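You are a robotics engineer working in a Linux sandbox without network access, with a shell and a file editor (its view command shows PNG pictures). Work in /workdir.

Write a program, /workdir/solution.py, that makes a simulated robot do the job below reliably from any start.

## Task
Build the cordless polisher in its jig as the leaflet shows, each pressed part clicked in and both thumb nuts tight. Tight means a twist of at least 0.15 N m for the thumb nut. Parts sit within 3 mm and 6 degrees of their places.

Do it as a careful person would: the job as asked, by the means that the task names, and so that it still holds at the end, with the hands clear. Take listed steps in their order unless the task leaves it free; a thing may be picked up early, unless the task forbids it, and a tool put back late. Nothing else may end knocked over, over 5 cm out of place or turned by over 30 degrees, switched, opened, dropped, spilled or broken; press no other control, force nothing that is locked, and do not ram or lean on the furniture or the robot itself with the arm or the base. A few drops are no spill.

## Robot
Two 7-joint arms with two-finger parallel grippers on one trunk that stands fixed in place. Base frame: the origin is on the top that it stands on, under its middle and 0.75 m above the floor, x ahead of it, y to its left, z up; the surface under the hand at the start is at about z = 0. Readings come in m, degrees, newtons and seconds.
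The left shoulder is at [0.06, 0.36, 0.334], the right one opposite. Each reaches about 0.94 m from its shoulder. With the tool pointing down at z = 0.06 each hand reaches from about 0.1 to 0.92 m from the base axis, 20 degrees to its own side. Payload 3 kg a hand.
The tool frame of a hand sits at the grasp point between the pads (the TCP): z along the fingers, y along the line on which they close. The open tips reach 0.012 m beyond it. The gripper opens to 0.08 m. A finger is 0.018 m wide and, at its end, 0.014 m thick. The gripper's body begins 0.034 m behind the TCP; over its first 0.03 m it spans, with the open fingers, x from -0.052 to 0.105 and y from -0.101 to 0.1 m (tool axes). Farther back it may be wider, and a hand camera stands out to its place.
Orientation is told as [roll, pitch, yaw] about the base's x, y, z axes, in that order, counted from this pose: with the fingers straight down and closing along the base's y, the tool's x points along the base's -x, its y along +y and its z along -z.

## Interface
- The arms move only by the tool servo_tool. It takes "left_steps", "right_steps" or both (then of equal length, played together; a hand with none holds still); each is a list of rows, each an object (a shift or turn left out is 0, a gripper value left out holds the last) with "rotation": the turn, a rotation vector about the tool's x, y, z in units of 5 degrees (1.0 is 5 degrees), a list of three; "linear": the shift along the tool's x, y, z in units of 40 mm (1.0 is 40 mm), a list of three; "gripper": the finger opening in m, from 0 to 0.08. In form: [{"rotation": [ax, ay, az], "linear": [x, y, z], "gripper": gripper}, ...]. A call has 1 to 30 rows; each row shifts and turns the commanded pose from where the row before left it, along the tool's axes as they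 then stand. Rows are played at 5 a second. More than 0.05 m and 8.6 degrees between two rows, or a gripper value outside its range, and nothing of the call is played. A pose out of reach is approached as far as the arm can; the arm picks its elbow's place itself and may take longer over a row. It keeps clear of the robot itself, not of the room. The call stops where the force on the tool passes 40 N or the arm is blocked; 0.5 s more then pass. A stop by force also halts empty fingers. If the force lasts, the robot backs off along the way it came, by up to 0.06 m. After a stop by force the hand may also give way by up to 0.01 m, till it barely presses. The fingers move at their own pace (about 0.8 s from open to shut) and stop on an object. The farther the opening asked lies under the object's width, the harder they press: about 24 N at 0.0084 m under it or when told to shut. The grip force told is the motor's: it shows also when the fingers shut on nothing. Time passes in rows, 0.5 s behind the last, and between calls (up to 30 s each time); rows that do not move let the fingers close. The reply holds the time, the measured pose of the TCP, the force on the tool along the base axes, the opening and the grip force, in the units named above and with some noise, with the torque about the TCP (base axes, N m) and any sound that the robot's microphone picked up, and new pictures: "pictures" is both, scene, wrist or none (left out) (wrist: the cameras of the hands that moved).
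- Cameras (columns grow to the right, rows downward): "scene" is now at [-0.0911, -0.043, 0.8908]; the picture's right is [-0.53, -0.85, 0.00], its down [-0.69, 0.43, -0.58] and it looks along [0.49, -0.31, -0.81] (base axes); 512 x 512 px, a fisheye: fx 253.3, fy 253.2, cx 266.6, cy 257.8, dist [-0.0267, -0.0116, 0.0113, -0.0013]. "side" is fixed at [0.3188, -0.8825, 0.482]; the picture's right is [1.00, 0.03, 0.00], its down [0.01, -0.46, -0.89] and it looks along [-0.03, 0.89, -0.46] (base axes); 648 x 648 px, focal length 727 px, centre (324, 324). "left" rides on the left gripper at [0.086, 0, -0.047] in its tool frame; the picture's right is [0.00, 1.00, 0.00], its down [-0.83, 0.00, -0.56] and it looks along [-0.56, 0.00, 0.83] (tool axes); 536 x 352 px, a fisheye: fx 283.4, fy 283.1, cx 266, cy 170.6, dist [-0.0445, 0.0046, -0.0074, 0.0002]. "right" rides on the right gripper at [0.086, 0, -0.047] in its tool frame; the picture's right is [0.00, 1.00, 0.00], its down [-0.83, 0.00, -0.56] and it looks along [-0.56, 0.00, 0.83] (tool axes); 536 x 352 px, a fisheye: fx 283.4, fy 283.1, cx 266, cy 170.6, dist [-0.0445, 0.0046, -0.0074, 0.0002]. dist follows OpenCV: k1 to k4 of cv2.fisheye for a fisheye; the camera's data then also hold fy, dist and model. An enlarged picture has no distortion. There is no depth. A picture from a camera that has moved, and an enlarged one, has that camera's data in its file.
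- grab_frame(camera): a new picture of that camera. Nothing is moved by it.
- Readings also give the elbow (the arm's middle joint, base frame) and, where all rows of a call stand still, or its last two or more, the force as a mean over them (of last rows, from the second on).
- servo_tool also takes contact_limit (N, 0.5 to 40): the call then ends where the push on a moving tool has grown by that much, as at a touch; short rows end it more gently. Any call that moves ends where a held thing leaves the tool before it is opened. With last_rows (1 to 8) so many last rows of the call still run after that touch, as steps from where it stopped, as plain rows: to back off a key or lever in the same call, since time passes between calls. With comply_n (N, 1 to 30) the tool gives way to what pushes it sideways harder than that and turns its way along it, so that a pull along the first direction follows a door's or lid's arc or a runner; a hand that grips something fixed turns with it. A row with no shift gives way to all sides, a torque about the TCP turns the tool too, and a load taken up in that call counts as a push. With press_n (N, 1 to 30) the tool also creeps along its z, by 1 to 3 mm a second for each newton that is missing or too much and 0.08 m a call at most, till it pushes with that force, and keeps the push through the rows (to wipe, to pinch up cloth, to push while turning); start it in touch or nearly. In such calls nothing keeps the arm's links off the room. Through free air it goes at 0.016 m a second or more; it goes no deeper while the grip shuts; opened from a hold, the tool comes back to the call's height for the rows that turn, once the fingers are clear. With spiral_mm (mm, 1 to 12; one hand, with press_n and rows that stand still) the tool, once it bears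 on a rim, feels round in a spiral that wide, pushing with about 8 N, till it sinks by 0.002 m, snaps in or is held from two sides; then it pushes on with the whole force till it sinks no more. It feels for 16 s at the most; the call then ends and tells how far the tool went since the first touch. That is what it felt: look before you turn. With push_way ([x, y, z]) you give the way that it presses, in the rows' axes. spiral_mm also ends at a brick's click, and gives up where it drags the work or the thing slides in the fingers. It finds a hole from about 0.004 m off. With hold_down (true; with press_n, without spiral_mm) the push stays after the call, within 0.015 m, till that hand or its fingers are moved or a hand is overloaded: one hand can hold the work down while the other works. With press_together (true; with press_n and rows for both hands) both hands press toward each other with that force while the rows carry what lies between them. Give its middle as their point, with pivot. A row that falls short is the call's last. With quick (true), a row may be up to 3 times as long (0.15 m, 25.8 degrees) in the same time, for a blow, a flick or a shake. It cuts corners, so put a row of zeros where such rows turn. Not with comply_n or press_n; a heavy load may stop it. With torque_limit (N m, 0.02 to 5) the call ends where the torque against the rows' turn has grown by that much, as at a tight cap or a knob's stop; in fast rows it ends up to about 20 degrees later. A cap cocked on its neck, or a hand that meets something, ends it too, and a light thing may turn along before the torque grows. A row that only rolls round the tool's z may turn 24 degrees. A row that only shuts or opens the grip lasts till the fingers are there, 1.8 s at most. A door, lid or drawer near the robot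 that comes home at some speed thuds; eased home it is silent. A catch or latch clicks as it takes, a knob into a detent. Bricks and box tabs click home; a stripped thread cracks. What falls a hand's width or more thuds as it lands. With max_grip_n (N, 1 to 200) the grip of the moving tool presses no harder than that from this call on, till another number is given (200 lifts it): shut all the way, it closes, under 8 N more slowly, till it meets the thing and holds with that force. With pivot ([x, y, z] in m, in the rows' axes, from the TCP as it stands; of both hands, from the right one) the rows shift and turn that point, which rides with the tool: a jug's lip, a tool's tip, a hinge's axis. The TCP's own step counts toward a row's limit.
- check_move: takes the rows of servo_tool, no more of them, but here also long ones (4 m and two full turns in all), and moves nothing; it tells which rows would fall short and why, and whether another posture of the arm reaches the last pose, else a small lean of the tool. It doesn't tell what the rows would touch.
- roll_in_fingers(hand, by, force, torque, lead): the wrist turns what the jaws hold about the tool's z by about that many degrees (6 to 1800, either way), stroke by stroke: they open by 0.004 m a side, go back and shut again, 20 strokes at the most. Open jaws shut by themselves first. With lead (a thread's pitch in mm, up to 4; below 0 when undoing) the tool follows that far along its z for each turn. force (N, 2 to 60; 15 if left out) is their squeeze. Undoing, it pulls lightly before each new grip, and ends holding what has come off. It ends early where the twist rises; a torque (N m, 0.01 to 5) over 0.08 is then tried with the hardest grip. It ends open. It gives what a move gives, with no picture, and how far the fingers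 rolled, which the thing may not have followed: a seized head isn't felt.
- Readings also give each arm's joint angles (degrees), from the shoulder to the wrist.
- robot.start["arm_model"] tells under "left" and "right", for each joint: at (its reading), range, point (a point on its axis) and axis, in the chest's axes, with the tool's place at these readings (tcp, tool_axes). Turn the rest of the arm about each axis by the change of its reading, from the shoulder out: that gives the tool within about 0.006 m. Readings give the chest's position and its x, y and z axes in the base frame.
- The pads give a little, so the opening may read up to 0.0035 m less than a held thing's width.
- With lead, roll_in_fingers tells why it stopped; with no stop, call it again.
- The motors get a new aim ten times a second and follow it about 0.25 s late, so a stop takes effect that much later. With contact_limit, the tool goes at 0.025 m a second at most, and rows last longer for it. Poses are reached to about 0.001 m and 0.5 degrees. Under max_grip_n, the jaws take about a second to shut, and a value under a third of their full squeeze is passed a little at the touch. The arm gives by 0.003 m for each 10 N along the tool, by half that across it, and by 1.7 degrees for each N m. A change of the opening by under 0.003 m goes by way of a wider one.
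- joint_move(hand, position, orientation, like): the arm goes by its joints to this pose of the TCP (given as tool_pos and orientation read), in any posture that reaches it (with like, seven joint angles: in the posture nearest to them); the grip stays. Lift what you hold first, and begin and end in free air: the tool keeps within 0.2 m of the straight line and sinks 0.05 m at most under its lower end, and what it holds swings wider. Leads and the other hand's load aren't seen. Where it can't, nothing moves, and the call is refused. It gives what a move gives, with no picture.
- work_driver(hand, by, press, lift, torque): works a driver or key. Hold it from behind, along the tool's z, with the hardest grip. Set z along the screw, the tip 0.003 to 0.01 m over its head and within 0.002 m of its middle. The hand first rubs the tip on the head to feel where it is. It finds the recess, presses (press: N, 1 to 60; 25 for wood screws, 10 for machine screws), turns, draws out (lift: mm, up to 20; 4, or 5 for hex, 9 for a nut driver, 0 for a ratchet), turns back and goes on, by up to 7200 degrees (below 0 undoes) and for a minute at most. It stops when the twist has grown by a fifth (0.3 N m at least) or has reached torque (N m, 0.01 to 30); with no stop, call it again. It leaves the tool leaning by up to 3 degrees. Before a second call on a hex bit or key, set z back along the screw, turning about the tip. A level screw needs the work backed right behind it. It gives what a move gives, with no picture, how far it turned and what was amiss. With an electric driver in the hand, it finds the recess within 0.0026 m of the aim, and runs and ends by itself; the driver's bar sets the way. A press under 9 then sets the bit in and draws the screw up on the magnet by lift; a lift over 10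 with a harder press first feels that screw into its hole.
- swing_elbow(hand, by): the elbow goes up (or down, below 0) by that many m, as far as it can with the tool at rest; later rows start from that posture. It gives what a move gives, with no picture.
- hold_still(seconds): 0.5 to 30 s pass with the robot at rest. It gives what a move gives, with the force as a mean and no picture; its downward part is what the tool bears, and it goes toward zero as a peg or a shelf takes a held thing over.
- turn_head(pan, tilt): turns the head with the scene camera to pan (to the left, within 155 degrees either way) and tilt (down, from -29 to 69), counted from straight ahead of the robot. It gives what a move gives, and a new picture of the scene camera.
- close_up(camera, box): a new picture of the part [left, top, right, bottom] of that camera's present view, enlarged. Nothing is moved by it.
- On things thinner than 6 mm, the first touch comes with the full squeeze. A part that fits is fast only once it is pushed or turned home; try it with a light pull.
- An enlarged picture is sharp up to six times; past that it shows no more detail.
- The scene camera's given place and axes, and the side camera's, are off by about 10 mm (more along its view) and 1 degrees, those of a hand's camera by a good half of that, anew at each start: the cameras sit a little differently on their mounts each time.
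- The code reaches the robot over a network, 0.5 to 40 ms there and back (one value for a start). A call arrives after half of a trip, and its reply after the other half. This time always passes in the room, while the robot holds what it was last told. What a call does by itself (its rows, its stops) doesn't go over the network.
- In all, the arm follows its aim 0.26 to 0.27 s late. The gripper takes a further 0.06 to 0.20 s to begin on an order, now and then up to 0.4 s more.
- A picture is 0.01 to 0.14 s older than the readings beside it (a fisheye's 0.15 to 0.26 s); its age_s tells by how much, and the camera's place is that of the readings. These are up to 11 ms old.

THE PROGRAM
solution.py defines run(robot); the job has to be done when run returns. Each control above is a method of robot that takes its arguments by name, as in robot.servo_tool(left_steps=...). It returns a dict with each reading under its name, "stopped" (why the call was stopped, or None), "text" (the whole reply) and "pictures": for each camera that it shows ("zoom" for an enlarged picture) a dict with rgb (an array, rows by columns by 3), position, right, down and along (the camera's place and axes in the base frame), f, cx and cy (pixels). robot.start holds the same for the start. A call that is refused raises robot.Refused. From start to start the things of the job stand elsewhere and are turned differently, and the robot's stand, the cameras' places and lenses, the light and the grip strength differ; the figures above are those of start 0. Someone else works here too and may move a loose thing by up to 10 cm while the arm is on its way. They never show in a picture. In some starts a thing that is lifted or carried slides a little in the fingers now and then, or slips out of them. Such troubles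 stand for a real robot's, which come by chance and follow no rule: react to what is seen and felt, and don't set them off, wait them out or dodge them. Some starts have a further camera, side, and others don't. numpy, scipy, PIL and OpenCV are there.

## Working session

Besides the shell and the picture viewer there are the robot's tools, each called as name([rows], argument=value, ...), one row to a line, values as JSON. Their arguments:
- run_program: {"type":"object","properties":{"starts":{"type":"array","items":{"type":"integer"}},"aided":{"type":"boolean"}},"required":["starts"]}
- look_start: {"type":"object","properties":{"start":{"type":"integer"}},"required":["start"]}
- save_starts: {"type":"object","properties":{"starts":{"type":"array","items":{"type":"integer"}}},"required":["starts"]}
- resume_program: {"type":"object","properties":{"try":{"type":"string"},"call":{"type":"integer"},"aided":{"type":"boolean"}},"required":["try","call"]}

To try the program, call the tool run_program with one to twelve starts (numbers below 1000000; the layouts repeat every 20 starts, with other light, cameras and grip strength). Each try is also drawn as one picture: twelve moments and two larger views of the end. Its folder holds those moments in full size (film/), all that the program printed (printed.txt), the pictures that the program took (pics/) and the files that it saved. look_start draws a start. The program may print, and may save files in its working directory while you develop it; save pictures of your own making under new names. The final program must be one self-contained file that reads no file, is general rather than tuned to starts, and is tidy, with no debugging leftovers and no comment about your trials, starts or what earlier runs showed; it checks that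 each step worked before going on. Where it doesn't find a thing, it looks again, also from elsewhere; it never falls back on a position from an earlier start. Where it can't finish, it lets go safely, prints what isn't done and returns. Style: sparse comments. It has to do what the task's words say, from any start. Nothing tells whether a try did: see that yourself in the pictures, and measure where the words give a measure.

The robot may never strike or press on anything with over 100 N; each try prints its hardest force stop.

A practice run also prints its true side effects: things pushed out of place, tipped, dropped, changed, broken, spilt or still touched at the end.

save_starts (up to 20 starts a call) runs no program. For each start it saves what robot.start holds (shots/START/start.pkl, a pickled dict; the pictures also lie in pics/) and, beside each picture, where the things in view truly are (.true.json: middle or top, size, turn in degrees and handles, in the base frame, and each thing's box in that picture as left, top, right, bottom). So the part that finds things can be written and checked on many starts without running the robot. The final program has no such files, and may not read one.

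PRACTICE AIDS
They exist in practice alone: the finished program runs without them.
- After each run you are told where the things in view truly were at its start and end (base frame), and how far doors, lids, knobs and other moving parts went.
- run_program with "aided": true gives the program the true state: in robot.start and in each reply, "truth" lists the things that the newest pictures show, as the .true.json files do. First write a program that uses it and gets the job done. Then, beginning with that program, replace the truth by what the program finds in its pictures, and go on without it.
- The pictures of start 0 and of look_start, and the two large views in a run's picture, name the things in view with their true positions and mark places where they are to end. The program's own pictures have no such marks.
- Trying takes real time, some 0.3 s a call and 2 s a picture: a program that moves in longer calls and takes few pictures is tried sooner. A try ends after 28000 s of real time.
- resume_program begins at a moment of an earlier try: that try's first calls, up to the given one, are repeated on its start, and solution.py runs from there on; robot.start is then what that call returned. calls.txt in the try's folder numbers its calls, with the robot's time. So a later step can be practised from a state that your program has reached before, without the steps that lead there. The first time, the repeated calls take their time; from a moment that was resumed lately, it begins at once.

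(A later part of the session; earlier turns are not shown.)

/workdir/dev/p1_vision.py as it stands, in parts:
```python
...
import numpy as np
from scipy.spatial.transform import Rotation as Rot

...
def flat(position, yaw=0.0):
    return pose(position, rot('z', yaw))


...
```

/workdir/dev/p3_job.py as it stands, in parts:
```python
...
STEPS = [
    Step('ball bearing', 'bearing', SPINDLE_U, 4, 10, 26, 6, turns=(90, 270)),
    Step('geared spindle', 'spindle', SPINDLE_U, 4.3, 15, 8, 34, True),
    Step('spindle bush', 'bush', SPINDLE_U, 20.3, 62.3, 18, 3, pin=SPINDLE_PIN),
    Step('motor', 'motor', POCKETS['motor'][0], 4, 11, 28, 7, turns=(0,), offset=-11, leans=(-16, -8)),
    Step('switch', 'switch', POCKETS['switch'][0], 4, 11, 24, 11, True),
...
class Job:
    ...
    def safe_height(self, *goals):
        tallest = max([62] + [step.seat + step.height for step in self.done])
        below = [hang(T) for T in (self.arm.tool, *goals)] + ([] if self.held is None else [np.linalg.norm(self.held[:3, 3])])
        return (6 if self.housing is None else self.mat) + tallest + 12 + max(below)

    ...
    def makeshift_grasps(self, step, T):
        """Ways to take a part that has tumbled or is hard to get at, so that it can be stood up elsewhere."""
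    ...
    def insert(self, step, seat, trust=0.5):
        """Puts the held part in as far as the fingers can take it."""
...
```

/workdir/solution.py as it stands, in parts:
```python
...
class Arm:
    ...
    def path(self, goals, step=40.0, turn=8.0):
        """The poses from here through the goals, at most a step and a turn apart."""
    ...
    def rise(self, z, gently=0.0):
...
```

```bash
cd /workdir/dev; sed -n 860,1110p p3_job.py; cat build.py; cat /tmp/x7.py
```

```text
        arm, seat = self.arm, moved(self.seat(step), UNCLICKED * bool(step.cap) * UP)
        goal = moved(arm.tool, seat[:3, 3] + (step.height + HOVER) * UP - arm.tool[:3, 3])
        arm.move(*self.way_to(goal), opening=60, rest=2)
        tag('placed', step.kind, seat)  #DEV
        view, shape = self.look_at(step, seat), SHAPES[step.kind]
        T, support = fit([view], shape, seat, [1, 1, 0, 0, 0, 0.5 * bool(shape.period)])
        log('   placed', round(support, 2), (T - seat)[:2, 3], '%.2f' % wrap(heading(T) - heading(seat)), 'app %.2f' % appearance(view, step.kind, T), DEV.truth(step, seat))  #DEV
        return support * appearance(view, step.kind, T) > 0.5 and np.linalg.norm((T - seat)[:3, 3]) < 2.8

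    # -------------------------------------------------------- thumb nuts

    def stroke_start(self, step):
        arm = self.arm
        return arm.side * arm.bearing(self.seat(step)[:3, 3]) + (190 if arm.side > 0 else 100)

    def regrip(self, step, stud, yaw, tip, opening):
        """Lets go of the nut, turns back clear of the stems beside it and takes hold again."""
        arm = self.arm
        back = yaw - arm.angles(arm.tool)[0]
        arm.play([{'gripper': (step.width + 6.5) / 1000}, {}] + arm.plumb(arm.tool[2, 3] - self.mat - 62, 10) + roll(-back))
        goal = hand_pose(np.r_[stud, self.mat + tip + TIP], yaw)
        arm.play(arm.rows([goal]) + [{}, {'gripper': opening / 1000}])

    def screw(self, step, stud):
        """Runs down and tightens the nut that the fingers hold on its stud."""
        arm, start = self.arm, self.stroke_start(step)
        self.held = None
        arm.play([{}] * 4, press_n=4, comply_n=2)
        for torque in (0.22, 0.22, 0.18):
            for stroke in range(10):
                if stroke:
                    self.regrip(step, stud, start, 42, step.width - 5)
                stopped = arm.play(roll(280, 0.8 if stroke else 1.2), torque_limit=0.1)
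                log('   stroke', stroke, stopped, arm.tool[:3, 3], round(arm.angles(arm.tool)[0]), 'gap %.1f' % arm.gap, arm.reading('gripper_force'))  #DEV
                if not arm.holds(step.width):
                    raise Trouble(f'the {step.name} is not between the fingers')
                if stopped:
                    break
            self.regrip(step, stud, heading(self.arm.outward(self.housing)) + 30, 39.5, 0)
            reply = self.link('roll_in_fingers', hand=arm.hand, by=120, force=24, torque=torque, lead=1.0)
            log('   roll', [l for l in reply['text'].splitlines() if 'rolled' in l or 'stopped' in l])  #DEV
            if 'rose to the torque' in reply['text']:
                return
            self.regrip(step, stud, start, 42, step.width - 5)
        raise Trouble(f'the {step.name} did not get tight')

    def take_on_stud(self, step, T):
        goal = hand_pose(T[:3, 3] + (step.tip + 2 + TIP) * UP, self.stroke_start(step))
        self.arm.move(*self.way_to(moved(goal, 15 * UP)), opening=step.width + 7)
        self.arm.settle(moved(goal, 15 * UP))
        self.arm.descend(goal[2, 3], 5, 4)
        self.arm.grip(step.width - 5)

    # -------------------------------------------------------- the steps

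    def stack(self, u):
        return [step for step in self.done if step.u == u and step.clicks]

    def secure(self):
        """Presses the clicked parts that are not yet covered again, for as long as one is heard to pop loose."""
        bare = [step for step in self.done if self.stack(step.u) == [step]]
        for _ in range(5):
            if not self.link.noticed('pop'):
                return
            for step in bare:
                if abs(self.tamp(step, (10, 17))) > 2.5:
                    self.done.remove(step)
                    raise RuntimeError(f'the {step.name} has left its place')
        raise RuntimeError('a pressed part keeps coming loose')

    def prise(self, step):
        """Takes hold of a part that has clicked onto its pin and rocks it till it comes off."""
        arm, seat = self.arm, self.seat(step)
        tool = self.grasp(step, seat, heading(seat) + self.placing_turn(step), 0, 0.7)
        above = moved(tool, (step.height - step.tip + 8) * UP)
        way = [above] if np.hypot(*(arm.tool - above)[:2, 3]) < 25 else self.way_to(above)
        arm.move(*way, step=25, opening=step.width + 12, rest=4)
        arm.settle(above, within=0.5)
        if arm.descend(tool[2, 3], 5, 4) and arm.tool[2, 3] > tool[2, 3] + 2:
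            raise Trouble(f'the fingers met something on their way to the {step.name}')
        arm.grip(0)
        start = arm.tool
        for way in (1, -1, 1):
            arm.play(arm.plumb(arm.tool[2, 3] - start[2, 3] - 3.5, 2))
            self.link.noticed('pop')
            for _ in range(7):
                arm.play([{'rotation': [way * 1.5 / 5, 0, 0]}])
                log('      rock', arm.angles(arm.tool)[2].round(1), (arm.tool - start)[:3, 3], arm.reading('force'), arm.reading('moment'), sorted(self.link.events))  #DEV
                if 'pop' in self.link.events or np.linalg.norm(arm.reading('moment')) > 0.6:
                    break
            arm.play(arm.plumb(-1.5, 2))
            arm.move(moved(start, 5 * UP), moved(start, 7 * UP), step=3, rest=6)
            log('   prised', step.kind, (arm.tool - start)[:3, 3], arm.reading('force'), arm.gap, sorted(self.link.events))  #DEV
            if arm.push > -2 and arm.holds(step.width):
                self.held = np.linalg.inv(start) @ flat(seat[:3, 3], arm.angles(start)[0] - self.placing_turn(step))
                self.held[1, 3] = 0
                return arm.rise(self.safe_height(), gently=10)
        arm.descend(start[2, 3], 8)
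        raise Trouble(f'the {step.name} did not come off again')

    def uncover(self, step):
        """Takes off what was clicked onto a part that has popped loose, so that both can be pressed in anew."""
        self.undoings += 1
        self.setbacks = 0
        for cover in self.stack(step.u)[:0:-1]:
            self.link.noticed('snap')
            try:
                self.prise(cover)
                self.link.events = {'pop'}
            except Trouble as trouble:
                print(f'{step.name}: {trouble}')
                log('TROUBLE', trouble)  #DEV
                self.link.events = set()
                self.loose.add(step)
            self.done.remove(cover)
            if not self.mendable(cover):
                self.recover(cover)
                self.locate(cover)
            if step in self.loose:
                break

    def reseat(self):
        """Covered parts that popped loose are pushed down through those on top of them."""
        for step in self.loose:
            self.link.noticed('snap')
            self.tamp(self.stack(step.u)[-1], (17, 22))
            if not self.link.noticed('snap'):
                print(f'Not done: the {step.name} popped loose. It is pressed down, but has not clicked again.')

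    def on_seat(self, step, T):
        seat = self.seat(step)
        turned = abs(wrap(heading(aligned(step.kind, T, seat)) - heading(seat)))
        level = tilt(T) < (16 if step.kind == 'bearing' else 10)
        return np.hypot(*(T - seat)[:2, 3]) < 3 and level and turned < 4 and T[2, 3] < self.mat + step.entry - 0.5

    def is_home(self, step, seat, proud):
        """Whether a part that was let go at this height over its seat is home. In doubt it is pressed and felt."""
        if step.cap:
            return not self.mendable(step) and (proud == np.inf or self.looks_placed(step)) and self.tap(step, seat)
        clicked = not step.clicks or 'snap' in self.link.events
        return clicked and proud < 1.2 and self.looks_placed(step) or abs(self.tamp(step)) < 2

    def found_on_seat(self, step):
        """The pose of a part that lies in its seat and only has to be pressed or screwed home, else None."""
        T, seat = self.locate(step), self.seat(step)
        self.use(self.arms_for(T[:3, 3])[0])
        if step.clicks and not near(T, seat):
            self.secure()
        jammed = step is self.stuck and (T - seat)[2, 3] > 1.2 + 2 * bool(step.cap) and step.kind not in ('bearing', 'nut')
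        return T if self.on_seat(step, T) and not jammed and not self.mendable(step) else None

    def build(self, step):
        seat = self.found_on_seat(step) if self.held is None else None
        if seat is None:
            seat = self.aim(step)
            if self.held is None:
                self.pick(step)
            try:
                self.insert(step, seat)
            except Missed:
                log('   MISSED')  #DEV
                self.arm.rise(self.safe_height(), gently=30)
                seat = self.aim(step)
                self.insert(step, seat, trust=1)
        else:
            self.forget(seat)
            if step.kind == 'nut':
                self.take_on_stud(step, seat)
        self.lost, proud = seat[:3, 3], np.inf
        if step.kind == 'nut':
            self.screw(step, seat[:2, 3])
            proud = 0
        elif self.held is not None:
            proud = self.load_height() - step.seat
        if proud < np.inf:
            self.release(step)
        if not self.is_home(step, seat, proud):
            self.stuck = step
            raise Trouble(f'the {step.name} is not in its place')
        self.lost = None
        self.done.append(step)

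    def recover(self, step):
        """Frees the hand; a part that it still holds is set down. Notes where the part is to be looked for."""
        arm = self.arm
        if self.held is not None:
            try:
                if arm.gap > 3 and arm.reading('gripper_force') > 3 and not self.link.events & {'left the tool', 'snap'}:
                    self.set_down(step)
            except Trouble as trouble:
                print(f'{step.name}: {trouble}')
            self.held, self.lost = None, (arm.tool @ self.held)[:3, 3]
        if arm.gap > 2:
            arm.grip(max(arm.gap + 6, step.width + 9))
        arm.rise(self.safe_height(), gently=20)

    def complete(self, step):
        self.setbacks = 0
        while step not in self.done:
            try:
                self.build(step)
            except Trouble as trouble:
                print(f'{step.name}: {trouble}')
                log('TROUBLE', trouble)  #DEV
                self.recover(step)
                self.setbacks += 5 if isinstance(trouble, Lost) else 1
                if self.setbacks > 9:
                    raise
        if step.cap and 'pop' in self.link.events:
            under = self.stack(step.u)[0]
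            print(f'{step.name}: the {under.name} under it popped loose')
            log('POPPED under', step.name)  #DEV
            if step.u == SPINDLE_U and self.undoings < 8 and under not in self.loose:
                return self.uncover(under)
            self.loose.add(under)
        self.secure()

    def run(self):
        if not DEV.restore(self):  #DEV
          self.begin()
        while len(self.done) < len(STEPS):
            DEV.save(self, STEPS[len(self.done)])  #DEV
            self.complete(STEPS[len(self.done)])
        self.reseat()


def roll(angle, lead=0.0):
    """Rows that turn the tool clockwise about its own axis while it advances by `lead`."""
    count = int(np.ceil(abs(angle) / 23.9))
    return [{'rotation': [0, 0, angle / count / 5], 'linear': [0, 0, lead / count / 40]} for _ in range(count)]


def run(robot):
    job = Job(robot)
    try:
        job.run()
    except Exception as trouble:
        log(__import__('traceback').format_exc())  #DEV
        print('Stopped:', trouble)
        print('Not done:', ', '.join(step.name for step in STEPS if step not in job.done))
    if job.arm:
        job.arm.rise(250)
"""build.py dev|final [run_dir step_index]"""
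import sys,re,pickle,base64,json
D='/workdir/dev/'
src=''.join(open(D+f).read() for f in ('p1_vision.py','p2_arm.py','p3_job.py'))
if sys.argv[1]=='final':
    src=''.join(l for l in src.splitlines(True) if '#DEV' not in l).replace('          self.begin()','        self.begin()')
else:
    src+=open(D+'p0_dev.py').read()
    if len(sys.argv)>2:
        run=sys.argv[2]; S=[]
        with open(run+'/states.pkl','rb') as f:
            while True:
                try: S.append(pickle.load(f))
                except EOFError: break
        call,s=[x for x in S if x[1]['done']==int(sys.argv[3])][0]
        import glob
        st=run.split('_start')[1].strip('/'); first=sorted(glob.glob(f'/workdir/runs/*_start{st}/pics/000_left.json'))[-1]
        s['lenses']=[json.load(open(first.replace('left',h))) for h in ('left','right')]
        src+=f'DEV.state = {base64.b64encode(pickle.dumps(s))!r}\n'
        src=src.replace("link.robot.start['pictures'][hand]","None")
        print('resume at call',call)
open('/workdir/solution.py','w').write(src)
open('/workdir/dev/sol.py','w').write(src)
compile(src,'solution.py','exec')

def things():
    th = DEV.things
    while isinstance(th, dict): th = th.get('things') or next(iter(th.values()), None)
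    return th or []
def zs(job, names=('switch', 'button')):
    job.link('grab_frame', camera='scene')
    return {t['name'][-7:]: (np.array(t['centre']) * 1000).round(1).tolist() + [t.get('tilt')] for t in things() if any(n in t['name'] for n in names)}
def creep(job, total, d=0.5, until=None, label=''):
    arm = job.arm; out = []
    for i in range(int(abs(total) / d)):
        job.link.events.clear()
        arm.play(arm.plumb(np.sign(total) * d, 1) + [{}] * 4)
        out.append(f"{arm.tool[2, 3] - job.mat:.1f}{arm.reading('force')}{sorted(job.link.events) or ''}")
        if until and until in job.link.events or abs(arm.reading('force')[2]) > 12: break
    log('CREEP', label, '\n      ' + '\n      '.join(out))
def start(robot):
    job = Job(robot); DEV.restore(job); return job
def over(job, step, seat, h=4):
    above = job.holding_at(step, seat, step.entry + h); arm = job.arm
    arm.rise(above[2, 3]); arm.move(above, step=10); arm.settle(above, apply(job.held, [[0, 0, 0]]))
def heard(job):
    e = sorted(job.link.events); job.link.events.clear(); return e
def fetch(job, step):
    T = job.locate(step); job.use(job.arms_for(T[:3, 3])[0])
    seat = job.aim(step); job.pick(step)
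    job.carry(step, job.holding_at(step, seat, step.entry + 13)); job.check_hold(step)
    return seat
def let_fall(job, step, seat, depth, names):
    arm = job.arm
    over(job, step, seat, 3); heard(job)
    met = job.lower(step, step.entry - depth, 4, 1); log('ENTRY %.1f' % (job.load_height() - step.entry), met, arm.reading('force'), heard(job))
    tool = at_height(arm.tool, arm.tool[2, 3] + step.seat - job.load_height()); held = job.held; job.held = None
    arm.grip(step.width + 9); log('OPEN', heard(job), zs(job, names))
    arm.rise(job.mat + step.entry + step.height + TIP + 4, gently=10)
    return tool, held
def press_top(job, step, seat, limit, opening, height, names):
    arm = job.arm; top = at_height(seat, job.mat + step.seat + height + TIP)[:3, 3]
    goal = hand_pose(top + 12 * UP, arm.angles(arm.tool)[0])
    arm.move(goal, opening=opening, rest=3); arm.settle(goal, within=0.5); heard(job)
    met = arm.descend(top[2] - 6, limit); log('PRESS', limit, met, '%.1f' % (arm.tool[2, 3] - top[2]), arm.reading('force'), heard(job))
    arm.rise(goal[2, 3] + 6, gently=5); log('UP', heard(job), zs(job, names))
def pull_off(job, step, tool, held, names):
    arm = job.arm; above = moved(tool, 22 * UP)
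    arm.move(above, opening=step.width + 9, rest=3); arm.settle(above); arm.descend(tool[2, 3], 5, 4)
    arm.grip(0); job.held = held; log('REGRIP', arm.gap, heard(job))
    for i in range(5):
        arm.play(arm.plumb(-(step.entry - step.seat + 9) / 5, 1.5) + [{}] * 2); log('LIFT %.1f' % (job.load_height() - step.seat), arm.reading('force'), heard(job), zs(job, names) if i in (0, 4) else '')
TRUE=dict(bearing=[(307,155)],spindle=[(232,155)],bush=[(227,215)],motor=[(227,280)],ring=[(227,355)],speed=[(307,215)],switch=[(307,270)],battery=[(302,355)],wheel=[(209,60)],button=[(209,-120)],nut=[(227,-210),(227,-265)],plate=[(230,-345)],pad=[(230,-430)],lid=[(316,-327)])
def blind(robot):
    import os, re
    job = Job(robot); job.n = int(re.search(r'start(\d+)', os.getcwd())[1])
    for arm in job.arms: arm.rise(420)
    job.arms[0].park(); job.housing = flat([272, -30, 6], 90)
    for k, ps in TRUE.items():
        job.sightings[k] = [(0.95, flat([*p, job.mat], 90)) for p in ps]
    job.homes = {kind: job.wanted(kind) for kind in SHAPES}; job.fixtures = job.wanted('spindle')
    def inspect(self, step, T):
        self.link('grab_frame', camera=self.arm.hand)
        t = min([t for t in things() if t['name'] in step.name], key=lambda t: np.linalg.norm(np.array(t['centre'][:2]) * 1000 - T[:2, 3]))
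        at = np.array(t['centre'][:2]) * 1000 - (step.kind == 'motor') * 5 * rot('z', t['yaw'] + 180)[:2, 0]
        if np.linalg.norm(at - T[:2, 3]) < 3: return T
        self.sightings[step.kind].insert(0, (1, flat([*at, self.mat], t['yaw'] + 180))); self.lost = None
    Job.inspect = inspect; Job.aim = lambda self, step: self.seat(step); Job.check_hold = lambda *a: None; Job.looks_placed = lambda *a: True
    job.use(job.arms[1])
    return job
def do(job, i):
    log('==', STEPS[i].name, DEV.count); job.build(STEPS[i]); job.link.events.clear() if STEPS[i].cap else job.secure()
_pick = Job.pick
def pick(self, step):
    for _ in range(3):
        try: return _pick(self, step)
        except Trouble as t:
            if not hasattr(self, 'n'): raise
            log('repick', t); self.held = None; self.arm.grip(80); self.arm.rise(200, gently=20); self.link('grab_frame', camera=self.arm.hand)
            t = [t for t in things() if t['name'] in step.name][0]; self.failed.clear()
            self.sightings[step.kind] = [(1, flat([*np.array(t['centre'][:2]) * 1000, self.mat], t['yaw'] + 180))]; self.lost = None
Job.pick = pick

def run(robot):
    job = blind(robot); v = job.n; at = {}
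    STEPS[14].cap.aside = [0, 15][v % 2]
    _thread = Job.thread
    def thread(self, step, seat):
        _thread(self, step, seat); at[step.u] = (self.arm.tool @ self.held)[:2, 3]
    Job.thread = thread
    def aim(self, step):
        T = self.seat(step).copy(); T[:2, 3] = at.get(step.u, T[:2, 3]); return T
    Job.aim = aim
    try:
        for i in (0, 1) + (4, 10) + (13, 14): do(job, i)
    except Exception as t: log('FAIL', __import__('traceback').format_exc()[-300:])
```

```bash
cd /workdir/dev; sed -i 's/^from scipy.spatial.transform import Rotation as Rot/from scipy.spatial import cKDTree\nfrom scipy.spatial.transform import Rotation as Rot/' p1_vision.py
python - <<'E'
s=open('p3_job.py').read()
a="""                self.held[1, 3] = 0
                return arm.rise(self.safe_height(), gently=10)"""
assert s.count(a)==1
s=s.replace(a,"""                self.held[1, 3], self.makeshift = 0, False
                return arm.rise(self.safe_height(), gently=10)""")
open('p3_job.py','w').write(s)
E
cd /workdir; python dev/build.py final; python -m pyflakes solution.py; diff dev_bak12/p3_job.py dev/p3_job.py | head -150
cat > /tmp/t.py <<'E'
import sys; sys.path.insert(0,'/workdir')
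from solution import *
j=Job.__new__(Job); j.housing=flat([272,-30,6],90)
for st in STEPS:
    T=flat([216,240,6],67)
    g=list(j.makeshift_grasps(st,T))
    print(st.kind,len(g), (round(min(x[0] for x in g),1), round(min(g,key=lambda x:x[0])[2],1)) if g else None)
E
python /tmp/t.py
```

```text
109c109
<         self.homes = {}       # where the parts lay at first
---
>         self.homes = {}         # where the parts lay at first
112,116c112,117
<         self.held = None      # pose of the part in the hand
<         self.lost = None      # where the part in work is to be looked for
<         self.stuck = None     # a step whose part could not be pressed home
<         self.failed = []      # grasps that came to nothing
<         self.loose = set()    # steps whose part stays loose under the one on top of it
---
>         self.held = None        # pose of the part in the hand
>         self.makeshift = False  # whether that hold is only good for moving the part
>         self.lost = None        # where the part in work is to be looked for
>         self.stuck = None       # a step whose part could not be pressed home
>         self.failed = []        # grasps that came to nothing
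>         self.loose = set()      # steps whose part stays loose under the one on top of it
467,468c468,469
<         for yaw, lean, lift in product(yaws, step.leans, lifts):
<             tool = self.grasp(step, T, yaw, lean, lift)
---
>         for yaw, lean, lift, along in product(yaws, step.leans, lifts, range(-80, 81, 20) if step.kind == 'lid' else [0]):
>             tool = moved(self.grasp(step, T, yaw, lean, lift), along * T[:3, 0])
470c471,472
<             yield abs(lean - step.leans[0]) / 4 + 25 * cant + (lift and 10 + lift), tool, step.width + 12 * cant, lift or tilt(T) > 4
---
>             cost = abs(lean - step.leans[0]) / 4 + 25 * cant + (lift and 10 + lift) + (along and 10 + abs(along) / 5)
>             yield cost, tool, step.width + 12 * cant, lift or along or tilt(T) > 4
472,473c474,475
<     def tumbled_grasps(self, step, T):
<         """Ways to take a tumbled part so that leaning the hand turns it up again."""
---
>     def makeshift_grasps(self, step, T):
>         """Ways to take a part that has tumbled or is hard to get at, so that it can be stood up elsewhere."""
503c505
<     def plan(self, step, T):
---
>     def plan(self, step, T, grasps):
506d507
<         grasps = self.tumbled_grasps if tumbled(step.kind, T) else self.upright_grasps
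532c533
<             for arm in self.arms_for(T[:3, 3]):
---
>             for self.makeshift, arm in product([True] if tumbled(step.kind, T) else [False, True], self.arms_for(T[:3, 3])):
534c535
<                 choice = self.plan(step, T)
---
>                 choice = self.plan(step, T, self.makeshift_grasps if self.makeshift else self.upright_grasps)
548c549
<         if tilt(T) > 4:
---
>         if tilt(T) > 4 or self.makeshift:
565c566
<         if tumbled(step.kind, T) and arm.gap > 4:
---
>         if self.makeshift and arm.gap > 4:
567c568
<             raise Trouble(f'the {step.name} has to be turned up')
---
>             raise Trouble(f'the {step.name} has to be stood up elsewhere')
580c581
<         points, radius = self.obstacles(), min(np.hypot(*bulk(step.kind)[:, :2].T).max(), 30)
---
>         taken = cKDTree(self.obstacles()[:, :2])
582,583c583,585
<             choice = spacing(points, home[:3, 3]).min() > radius + 2 and self.plan(step, home)
<             if choice:
---
>             free = taken.query(apply(home, bulk(step.kind))[:, :2])[0].min() > 2
>             choice = free and self.plan(step, home, self.upright_grasps)
>             if choice and not choice[2]:
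613a616
>         costs += np.maximum(0, self.housing[0, 3] - 25 - spots[:, 0]) / 10  # close to the trunk few grasps are in reach
631c634
<         if step.kind == 'spindle' and not tumbled(step.kind, arm.tool @ self.held):
---
>         if step.kind == 'spindle' and not self.makeshift:
633c636
<         righting = step.kind == 'spindle' or tumbled(step.kind, arm.tool @ self.held)
---
>         righting = step.kind == 'spindle' or self.makeshift
791d793
<             self.link.noticed('pop')
792a795
>             self.link.events -= {'pop', 'snap'}
952c955
<                 self.held[1, 3] = 0
---
>                 self.held[1, 3], self.makeshift = 0, False
bearing 504 (np.float64(2.1), np.float64(26.0))
spindle 192 (np.float64(7.0), np.float64(8.0))
bush 504 (np.float64(2.0), np.float64(18.0))
motor 1240 (np.float64(2.5), np.float64(29.3))
switch 1280 (np.float64(2.5), np.float64(24.3))
speed 1280 (np.float64(2.5), np.float64(36.3))
battery 868 (np.float64(2.5), np.float64(39.8))
lid 28 (np.float64(2.5), np.float64(64.6))
nut 504 (np.float64(1.9), np.float64(19.5))
nut 504 (np.float64(1.9), np.float64(19.5))
button 504 (np.float64(1.7), np.float64(16.8))
wheel 368 (np.float64(2.1), np.float64(16.0))
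ring 504 (np.float64(1.9), np.float64(32.0))
plate 576 (np.float64(1.7), np.float64(49.8))
pad 744 (np.float64(1.7), np.float64(55.8))
python3.13: No module named pyflakes
```

run_program(starts=[83,88,90,91,92,93])

```text
start 83: the program ran to its end; ended at 1188 s after 986 calls; force stops 0; side effects: none; picture: runs/055_start83/film.png
truly, at the start (base frame, m): ball bearing middle [0.307, 0.155, 0.012], turned -90.0 degrees; spindle bush middle [0.227, 0.215, 0.012], turned -90.0 degrees; motor middle [0.227, 0.285, 0.017], turned -90.0 degrees; battery pack middle [0.302, 0.355, 0.016], turned -90.0 degrees; top shell middle [0.316, -0.327, 0.018], turned -90.0 degrees; balance ring middle [0.227, 0.355, 0.012], turned -90.0 degrees; geared spindle middle [0.232, 0.155, 0.035], turned -90.0 degrees; speed control middle [0.307, 0.215, 0.028], turned -90.0 degrees; switch middle [0.307, 0.27, 0.028], turned -90.0 degrees; thumb nut middle [0.227, -0.21, 0.012], turned -90.0 degrees; thumb nut middle [0.227, -0.265, 0.012], turned -90.0 degrees; speed wheel middle [0.209, 0.06, 0.012], turned -90.0 degrees; power button middle [0.209, -0.12, 0.012], turned -90.0 degrees; backing plate middle [0.23, -0.345, 0.02], turned -90.0 degrees; polishing pad middle [0.23, -0.43, 0.017], turned -90.0 degrees; white helmet right vent slider middle [0.702, -0.182, 0.246], slid to -0.0 (shut 0.0, open 0.009)
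truly, at the end (base frame, m): ball bearing middle [0.272, 0.081, 0.016], turned -12.0 degrees; spindle bush middle [0.272, 0.081, 0.032], turned -151.0 degrees; motor middle [0.272, 0.039, 0.021], turned -90.0 degrees; battery pack middle [0.272, -0.107, 0.02], turned -90.0 degrees; top shell middle [0.273, -0.029, 0.031], turned -90.0 degrees; balance ring middle [0.272, 0.08, 0.049], turned -157.0 degrees; geared spindle middle [0.272, 0.081, 0.039], turned -121.0 degrees; speed control middle [0.272, -0.029, 0.032], turned -90.0 degrees; switch middle [0.272, -0.056, 0.032], turned -90.0 degrees; thumb nut middle [0.272, 0.002, 0.049], turned 58.0 degrees; thumb nut middle [0.272, -0.153, 0.049], turned 41.0 degrees; speed wheel middle [0.272, -0.029, 0.05], turned 15.0 degrees; power button middle [0.272, -0.056, 0.051], turned 26.0 degrees; backing plate middle [0.272, 0.081, 0.07], turned -45.0 degrees; polishing pad middle [0.272, 0.081, 0.089], turned -31.0 degrees; polisher housing middle [0.272, -0.029, 0.03], turned -90.0 degrees
truly, parts that move: white helmet right vent slider slides from 0 (shut) to 9 (open) mm: -0 at the start, -0 to -0 on the way, -0 at the end; red helmet right vent slider slides from 0 (shut) to 9 (open) mm: -0 at the start, -0 to -0 on the way, -0 at the end
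ball bearing: stopped in row 11 (right hand): the held thing left the tool; the commanded pose is now the measured one
battery pack: stopped in row 26 (right hand): the held thing left the tool; the commanded pose is now the measured one
battery pack: the battery pack has to be set down and taken afresh
power button: the power button is not in its place

start 88: the program ran to its end; ended at 835 s after 671 calls; force stops 0; side effects: none; picture: runs/055_start88/film.png
truly, at the start (base frame, m): ball bearing middle [0.307, 0.155, 0.012], turned -90.0 degrees; spindle bush middle [0.227, 0.215, 0.012], turned -90.0 degrees; motor middle [0.227, 0.285, 0.017], turned -90.0 degrees; battery pack middle [0.302, 0.355, 0.016], turned -90.0 degrees; top shell middle [0.316, -0.327, 0.018], turned -90.0 degrees; balance ring middle [0.227, 0.355, 0.012], turned -90.0 degrees; geared spindle middle [0.232, 0.155, 0.035], turned -90.0 degrees; speed control middle [0.307, 0.215, 0.028], turned -90.0 degrees; switch middle [0.307, 0.27, 0.028], turned -90.0 degrees; thumb nut middle [0.227, -0.21, 0.012], turned -90.0 degrees; thumb nut middle [0.227, -0.265, 0.012], turned -90.0 degrees; speed wheel middle [0.209, 0.06, 0.012], turned -90.0 degrees; power button middle [0.209, -0.12, 0.012], turned -90.0 degrees; backing plate middle [0.23, -0.345, 0.02], turned -90.0 degrees; polishing pad middle [0.23, -0.43, 0.017], turned -90.0 degrees; white helmet right vent slider middle [0.702, -0.182, 0.246], slid to -0.0 (shut 0.0, open 0.009)
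truly, at the end (base frame, m): ball bearing middle [0.272, 0.08, 0.016], turned 48.0 degrees; spindle bush middle [0.272, 0.08, 0.032], turned -156.0 degrees; motor middle [0.272, 0.038, 0.021], turned -90.0 degrees; battery pack middle [0.272, -0.108, 0.02], turned -91.0 degrees; top shell middle [0.273, -0.03, 0.031], turned -90.0 degrees; balance ring middle [0.273, 0.08, 0.049], turned -135.0 degrees; geared spindle middle [0.273, 0.08, 0.039], turned -121.0 degrees; speed control middle [0.272, -0.03, 0.032], turned -91.0 degrees; switch middle [0.272, -0.057, 0.032], turned -90.0 degrees; thumb nut middle [0.272, 0.001, 0.049], turned 51.0 degrees; thumb nut middle [0.271, -0.154, 0.049], turned 40.0 degrees; speed wheel middle [0.272, -0.03, 0.05], turned 15.0 degrees; power button middle [0.272, -0.057, 0.051], turned -13.0 degrees; backing plate middle [0.273, 0.08, 0.07], turned -45.0 degrees; polishing pad middle [0.273, 0.08, 0.089], turned -32.0 degrees; polisher housing middle [0.272, -0.03, 0.03], turned -90.0 degrees
truly, parts that move: white helmet right vent slider slides from 0 (shut) to 9 (open) mm: -0 at the start, -0 to -0 on the way, -0 at the end; red helmet right vent slider slides from 0 (shut) to 9 (open) mm: -0 at the start, -0 to -0 on the way, -0 at the end

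start 90: the program ran to its end; ended at 753 s after 532 calls; force stops 0; side effects: none; picture: runs/055_start90/film.png
truly, at the start (base frame, m): ball bearing middle [0.307, 0.155, 0.012], turned -90.0 degrees; spindle bush middle [0.227, 0.215, 0.012], turned -90.0 degrees; motor middle [0.227, 0.285, 0.017], turned -90.0 degrees; battery pack middle [0.302, 0.355, 0.016], turned -90.0 degrees; top shell middle [0.316, -0.327, 0.018], turned -90.0 degrees; balance ring middle [0.227, 0.355, 0.012], turned -90.0 degrees; geared spindle middle [0.232, 0.155, 0.035], turned -90.0 degrees; speed control middle [0.307, 0.215, 0.028], turned -90.0 degrees; switch middle [0.307, 0.27, 0.028], turned -90.0 degrees; thumb nut middle [0.227, -0.21, 0.012], turned -90.0 degrees; thumb nut middle [0.227, -0.265, 0.012], turned -90.0 degrees; speed wheel middle [0.209, 0.06, 0.012], turned -90.0 degrees; power button middle [0.209, -0.12, 0.012], turned -90.0 degrees; backing plate middle [0.23, -0.345, 0.02], turned -90.0 degrees; polishing pad middle [0.23, -0.43, 0.017], turned -90.0 degrees; red helmet right vent slider middle [0.643, 0.419, 0.207], slid to -0.0 (shut 0.0, open 0.009)
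truly, at the end (base frame, m): ball bearing middle [0.272, 0.08, 0.016], turned 46.0 degrees; spindle bush middle [0.272, 0.08, 0.032], turned -152.0 degrees; motor middle [0.271, 0.038, 0.021], turned -90.0 degrees; battery pack middle [0.271, -0.108, 0.02], turned -90.0 degrees; top shell middle [0.271, -0.031, 0.031], turned -90.0 degrees; balance ring middle [0.227, 0.355, 0.012], turned -90.0 degrees; geared spindle middle [0.273, 0.08, 0.039], turned -120.0 degrees; speed control middle [0.272, -0.03, 0.032], turned -91.0 degrees; switch middle [0.272, -0.057, 0.032], turned -91.0 degrees; thumb nut middle [0.272, 0.001, 0.049], turned 50.0 degrees; thumb nut middle [0.271, -0.154, 0.049], turned 40.0 degrees; speed wheel middle [0.262, -0.028, 0.051], turned 87.0 degrees; power button middle [0.272, -0.057, 0.051], turned -13.0 degrees; backing plate middle [0.23, -0.345, 0.02], turned -90.0 degrees; polishing pad middle [0.23, -0.43, 0.017], turned -90.0 degrees; polisher housing middle [0.272, -0.03, 0.03], turned -90.0 degrees
truly, parts that move: red helmet right vent slider slides from 0 (shut) to 9 (open) mm: -0 at the start, -0 to -0 on the way, -0 at the end; white helmet visor turns from 0 (shut) to 75 (open) degrees: -0 at the start, -0 to -0 on the way, -0 at the end
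speed wheel: the speed wheel is not in its place
speed wheel: no way was found to take the speed wheel
speed wheel: no way was found to take the speed wheel
Stopped: no way was found to take the speed wheel
Not done: speed wheel, balance ring, backing plate, polishing pad

start 91: the program ran to its end; ended at 1021 s after 868 calls; force stops 0; side effects: none; picture: runs/055_start91/film.png
truly, at the start (base frame, m): ball bearing middle [0.307, 0.155, 0.012], turned -90.0 degrees; spindle bush middle [0.227, 0.215, 0.012], turned -90.0 degrees; motor middle [0.227, 0.285, 0.017], turned -90.0 degrees; battery pack middle [0.302, 0.355, 0.016], turned -90.0 degrees; top shell middle [0.316, -0.327, 0.018], turned -90.0 degrees; balance ring middle [0.227, 0.355, 0.012], turned -90.0 degrees; geared spindle middle [0.232, 0.155, 0.035], turned -90.0 degrees; speed control middle [0.307, 0.215, 0.028], turned -90.0 degrees; switch middle [0.307, 0.27, 0.028], turned -90.0 degrees; thumb nut middle [0.227, -0.21, 0.012], turned -90.0 degrees; thumb nut middle [0.227, -0.265, 0.012], turned -90.0 degrees; speed wheel middle [0.209, 0.06, 0.012], turned -90.0 degrees; power button middle [0.209, -0.12, 0.012], turned -90.0 degrees; backing plate middle [0.23, -0.345, 0.02], turned -90.0 degrees; polishing pad middle [0.23, -0.43, 0.017], turned -90.0 degrees; white helmet visor middle [0.546, -0.235, 0.1], turned to -0.0 degrees (shut 0.0, open 75.0)
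truly, at the end (base frame, m): ball bearing middle [0.272, 0.079, 0.016], turned 44.0 degrees; spindle bush middle [0.272, 0.079, 0.032], turned -159.0 degrees; motor middle [0.271, 0.037, 0.021], turned -90.0 degrees; battery pack middle [0.271, -0.109, 0.02], turned -90.0 degrees; top shell middle [0.273, -0.031, 0.031], turned -90.0 degrees; balance ring middle [0.272, 0.08, 0.049], turned -157.0 degrees; geared spindle middle [0.272, 0.08, 0.039], turned -123.0 degrees; speed control middle [0.272, -0.03, 0.032], turned -90.0 degrees; switch middle [0.272, -0.057, 0.032], turned -90.0 degrees; thumb nut middle [0.272, 0.001, 0.049], turned 50.0 degrees; thumb nut middle [0.271, -0.154, 0.049], turned 39.0 degrees; speed wheel middle [0.272, -0.03, 0.05], turned 14.0 degrees; power button middle [0.272, -0.057, 0.051], turned -14.0 degrees; backing plate middle [0.272, 0.08, 0.07], turned -49.0 degrees; polishing pad middle [0.272, 0.08, 0.089], turned -30.0 degrees; polisher housing middle [0.272, -0.03, 0.03], turned -90.0 degrees
truly, parts that move: white helmet visor turns from 0 (shut) to 75 (open) degrees: -0 at the start, -0 to -0 on the way, -0 at the end; red helmet right vent slider slides from 0 (shut) to 9 (open) mm: -0 at the start, -0 to -0 on the way, -0 at the end
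battery pack: the fingers did not close on the battery pack
polishing pad: the arm fell short

start 92: the program ran to its end; ended at 912 s after 732 calls; force stops 0; side effects: none; picture: runs/055_start92/film.png
truly, at the start (base frame, m): ball bearing middle [0.307, 0.155, 0.012], turned -90.0 degrees; spindle bush middle [0.227, 0.215, 0.012], turned -90.0 degrees; motor middle [0.227, 0.285, 0.017], turned -90.0 degrees; battery pack middle [0.302, 0.355, 0.016], turned -90.0 degrees; top shell middle [0.316, -0.327, 0.018], turned -90.0 degrees; balance ring middle [0.227, 0.355, 0.012], turned -90.0 degrees; geared spindle middle [0.232, 0.155, 0.035], turned -90.0 degrees; speed control middle [0.307, 0.215, 0.028], turned -90.0 degrees; switch middle [0.307, 0.27, 0.028], turned -90.0 degrees; thumb nut middle [0.227, -0.21, 0.012], turned -90.0 degrees; thumb nut middle [0.227, -0.265, 0.012], turned -90.0 degrees; speed wheel middle [0.209, 0.06, 0.012], turned -90.0 degrees; power button middle [0.209, -0.12, 0.012], turned -90.0 degrees; backing plate middle [0.23, -0.345, 0.02], turned -90.0 degrees; polishing pad middle [0.23, -0.43, 0.017], turned -90.0 degrees; red helmet right vent slider middle [0.643, 0.419, 0.207], slid to -0.0 (shut 0.0, open 0.009)
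truly, at the end (base frame, m): ball bearing middle [0.273, 0.081, 0.016], turned 44.0 degrees; spindle bush middle [0.273, 0.08, 0.032], turned -158.0 degrees; motor middle [0.272, 0.039, 0.021], turned -90.0 degrees; battery pack middle [0.273, -0.107, 0.02], turned -90.0 degrees; top shell middle [0.272, -0.03, 0.031], turned -90.0 degrees; balance ring middle [0.273, 0.081, 0.049], turned -152.0 degrees; geared spindle middle [0.273, 0.081, 0.039], turned -123.0 degrees; speed control middle [0.272, -0.029, 0.032], turned -90.0 degrees; switch middle [0.272, -0.056, 0.032], turned -90.0 degrees; thumb nut middle [0.272, 0.002, 0.049], turned 50.0 degrees; thumb nut middle [0.272, -0.153, 0.049], turned 38.0 degrees; speed wheel middle [0.272, -0.029, 0.05], turned 14.0 degrees; power button middle [0.272, -0.056, 0.051], turned -18.0 degrees; backing plate middle [0.273, 0.081, 0.07], turned -49.0 degrees; polishing pad middle [0.273, 0.081, 0.089], turned -31.0 degrees; polisher housing middle [0.272, -0.029, 0.03], turned -90.0 degrees
truly, parts that move: red helmet right vent slider slides from 0 (shut) to 9 (open) mm: -0 at the start, -0 to -0 on the way, -0 at the end; white helmet right vent slider slides from 0 (shut) to 9 (open) mm: -0 at the start, -0 to -0 on the way, -0 at the end

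start 93: the program ran to its end; ended at 976 s after 763 calls; force stops 0; side effects: none; picture: runs/055_start93/film.png
truly, at the start (base frame, m): ball bearing middle [0.307, 0.155, 0.012], turned -90.0 degrees; spindle bush middle [0.227, 0.215, 0.012], turned -90.0 degrees; motor middle [0.227, 0.285, 0.017], turned -90.0 degrees; battery pack middle [0.302, 0.355, 0.016], turned -90.0 degrees; top shell middle [0.316, -0.327, 0.018], turned -90.0 degrees; balance ring middle [0.227, 0.355, 0.012], turned -90.0 degrees; geared spindle middle [0.232, 0.155, 0.035], turned -90.0 degrees; speed control middle [0.307, 0.215, 0.028], turned -90.0 degrees; switch middle [0.307, 0.27, 0.028], turned -90.0 degrees; thumb nut middle [0.227, -0.21, 0.012], turned -90.0 degrees; thumb nut middle [0.227, -0.265, 0.012], turned -90.0 degrees; speed wheel middle [0.209, 0.06, 0.012], turned -90.0 degrees; power button middle [0.209, -0.12, 0.012], turned -90.0 degrees; backing plate middle [0.23, -0.345, 0.02], turned -90.0 degrees; polishing pad middle [0.23, -0.43, 0.017], turned -90.0 degrees; white helmet right vent slider middle [0.702, -0.182, 0.246], slid to -0.0 (shut 0.0, open 0.009)
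truly, at the end (base frame, m): ball bearing middle [0.272, 0.08, 0.016], turned 49.0 degrees; spindle bush middle [0.272, 0.08, 0.032], turned -158.0 degrees; motor middle [0.272, 0.038, 0.021], turned -90.0 degrees; battery pack middle [0.273, -0.108, 0.02], turned -90.0 degrees; top shell middle [0.272, -0.03, 0.031], turned -90.0 degrees; balance ring middle [0.272, 0.081, 0.049], turned -157.0 degrees; geared spindle middle [0.272, 0.081, 0.039], turned -122.0 degrees; speed control middle [0.272, -0.029, 0.032], turned -90.0 degrees; switch middle [0.272, -0.056, 0.032], turned -90.0 degrees; thumb nut middle [0.272, 0.002, 0.049], turned 46.0 degrees; thumb nut middle [0.273, -0.153, 0.049], turned 84.0 degrees; speed wheel middle [0.272, -0.029, 0.05], turned 12.0 degrees; power button middle [0.272, -0.056, 0.051], turned -12.0 degrees; backing plate middle [0.272, 0.081, 0.07], turned -44.0 degrees; polishing pad middle [0.272, 0.081, 0.089], turned -31.0 degrees; polisher housing middle [0.272, -0.029, 0.03], turned -90.0 degrees
truly, parts that move: white helmet right vent slider slides from 0 (shut) to 9 (open) mm: -0 at the start, -0 to -0 on the way, -0 at the end; red helmet right vent slider slides from 0 (shut) to 9 (open) mm: -0 at the start, -0 to -0 on the way, -0 at the end
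ball bearing: the hand slid off while feeling for the hole
second thumb nut: stopped in row 10 (left hand): the held thing left the tool; the commanded pose is now the measured one
```

```bash
cd /workdir; cp -r dev dev_bak13; ls runs | tail -8
```

```text
054_start88
054_start89
055_start83
055_start88
055_start90
055_start91
055_start92
055_start93
```

```bash
cd /workdir/runs; ls -la --time-style=full-iso 055_start*/film.png | awk '{print $7,$9}'; cd 055_start90; ls pics | tail -24; tail -75 calls.txt | cut -c1-260
```

```text
00:00:00.000000000 055_start83/film.png
00:00:00.000000000 055_start88/film.png
00:00:00.000000000 055_start90/film.png
00:00:00.000000000 055_start91/film.png
00:00:00.000000000 055_start92/film.png
00:00:00.000000000 055_start93/film.png
511_zoom.json
511_zoom.png
515_zoom.json
515_zoom.png
525_zoom.json
525_zoom.png
547_zoom.json
547_zoom.png
551_zoom.json
551_zoom.png
554_zoom.json
554_zoom.png
557_zoom.json
557_zoom.png
559_zoom.json
559_zoom.png
568_zoom.json
568_zoom.png
571_zoom.json
571_zoom.png
574_zoom.json
574_zoom.png
576_zoom.json
576_zoom.png
458 658.5 s servo_tool
459 659.2 s servo_tool
460 660.0 s servo_tool
461 660.7 s servo_tool
462 661.5 s servo_tool
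463 663.0 s servo_tool
464 663.3 s close_up
465 663.6 s check_move
466 663.6 s check_move
467 667.4 s servo_tool
468 667.7 s close_up
469 668.9 s servo_tool
470 669.6 s servo_tool
471 670.4 s servo_tool
472 671.8 s servo_tool
473 672.9 s servo_tool
474 673.3 s check_move
475 673.3 s check_move
476 674.5 s servo_tool
477 679.4 s servo_tool
478 679.7 s close_up
479 680.5 s servo_tool
480 681.2 s servo_tool
481 682.0 s servo_tool
482 682.7 s servo_tool
483 683.5 s servo_tool
484 684.2 s servo_tool
485 685.0 s servo_tool
486 685.7 s servo_tool
487 686.5 s servo_tool
488 687.2 s servo_tool
489 687.9 s servo_tool
490 688.7 s servo_tool
491 689.4 s servo_tool
492 690.2 s servo_tool
493 690.9 s servo_tool
494 691.7 s servo_tool
495 692.4 s servo_tool
496 693.9 s servo_tool
497 695.0 s servo_tool
498 696.6 s servo_tool
499 696.9 s close_up
500 697.9 s servo_tool
501 697.9 s check_move
502 699.4 s servo_tool
503 699.7 s close_up
504 699.8 s check_move
505 703.1 s servo_tool
506 703.4 s close_up
507 704.8 s check_move
508 706.9 s servo_tool
509 707.2 s close_up
510 712.0 s servo_tool
511 712.3 s close_up
512 714.9 s servo_tool
513 716.1 s joint_move
514 718.9 s joint_move
515 722.3 s joint_move
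516 724.1 s servo_tool
517 724.1 s check_move
518 727.2 s servo_tool
519 727.5 s close_up
520 727.5 s check_move
521 730.9 s servo_tool
522 731.2 s close_up
523 732.6 s check_move
524 734.7 s servo_tool
525 735.0 s close_up
526 738.9 s servo_tool
527 739.3 s close_up
528 741.8 s servo_tool
529 744.1 s joint_move
530 748.2 s joint_move
531 751.1 s joint_move
532 752.8 s servo_tool
```

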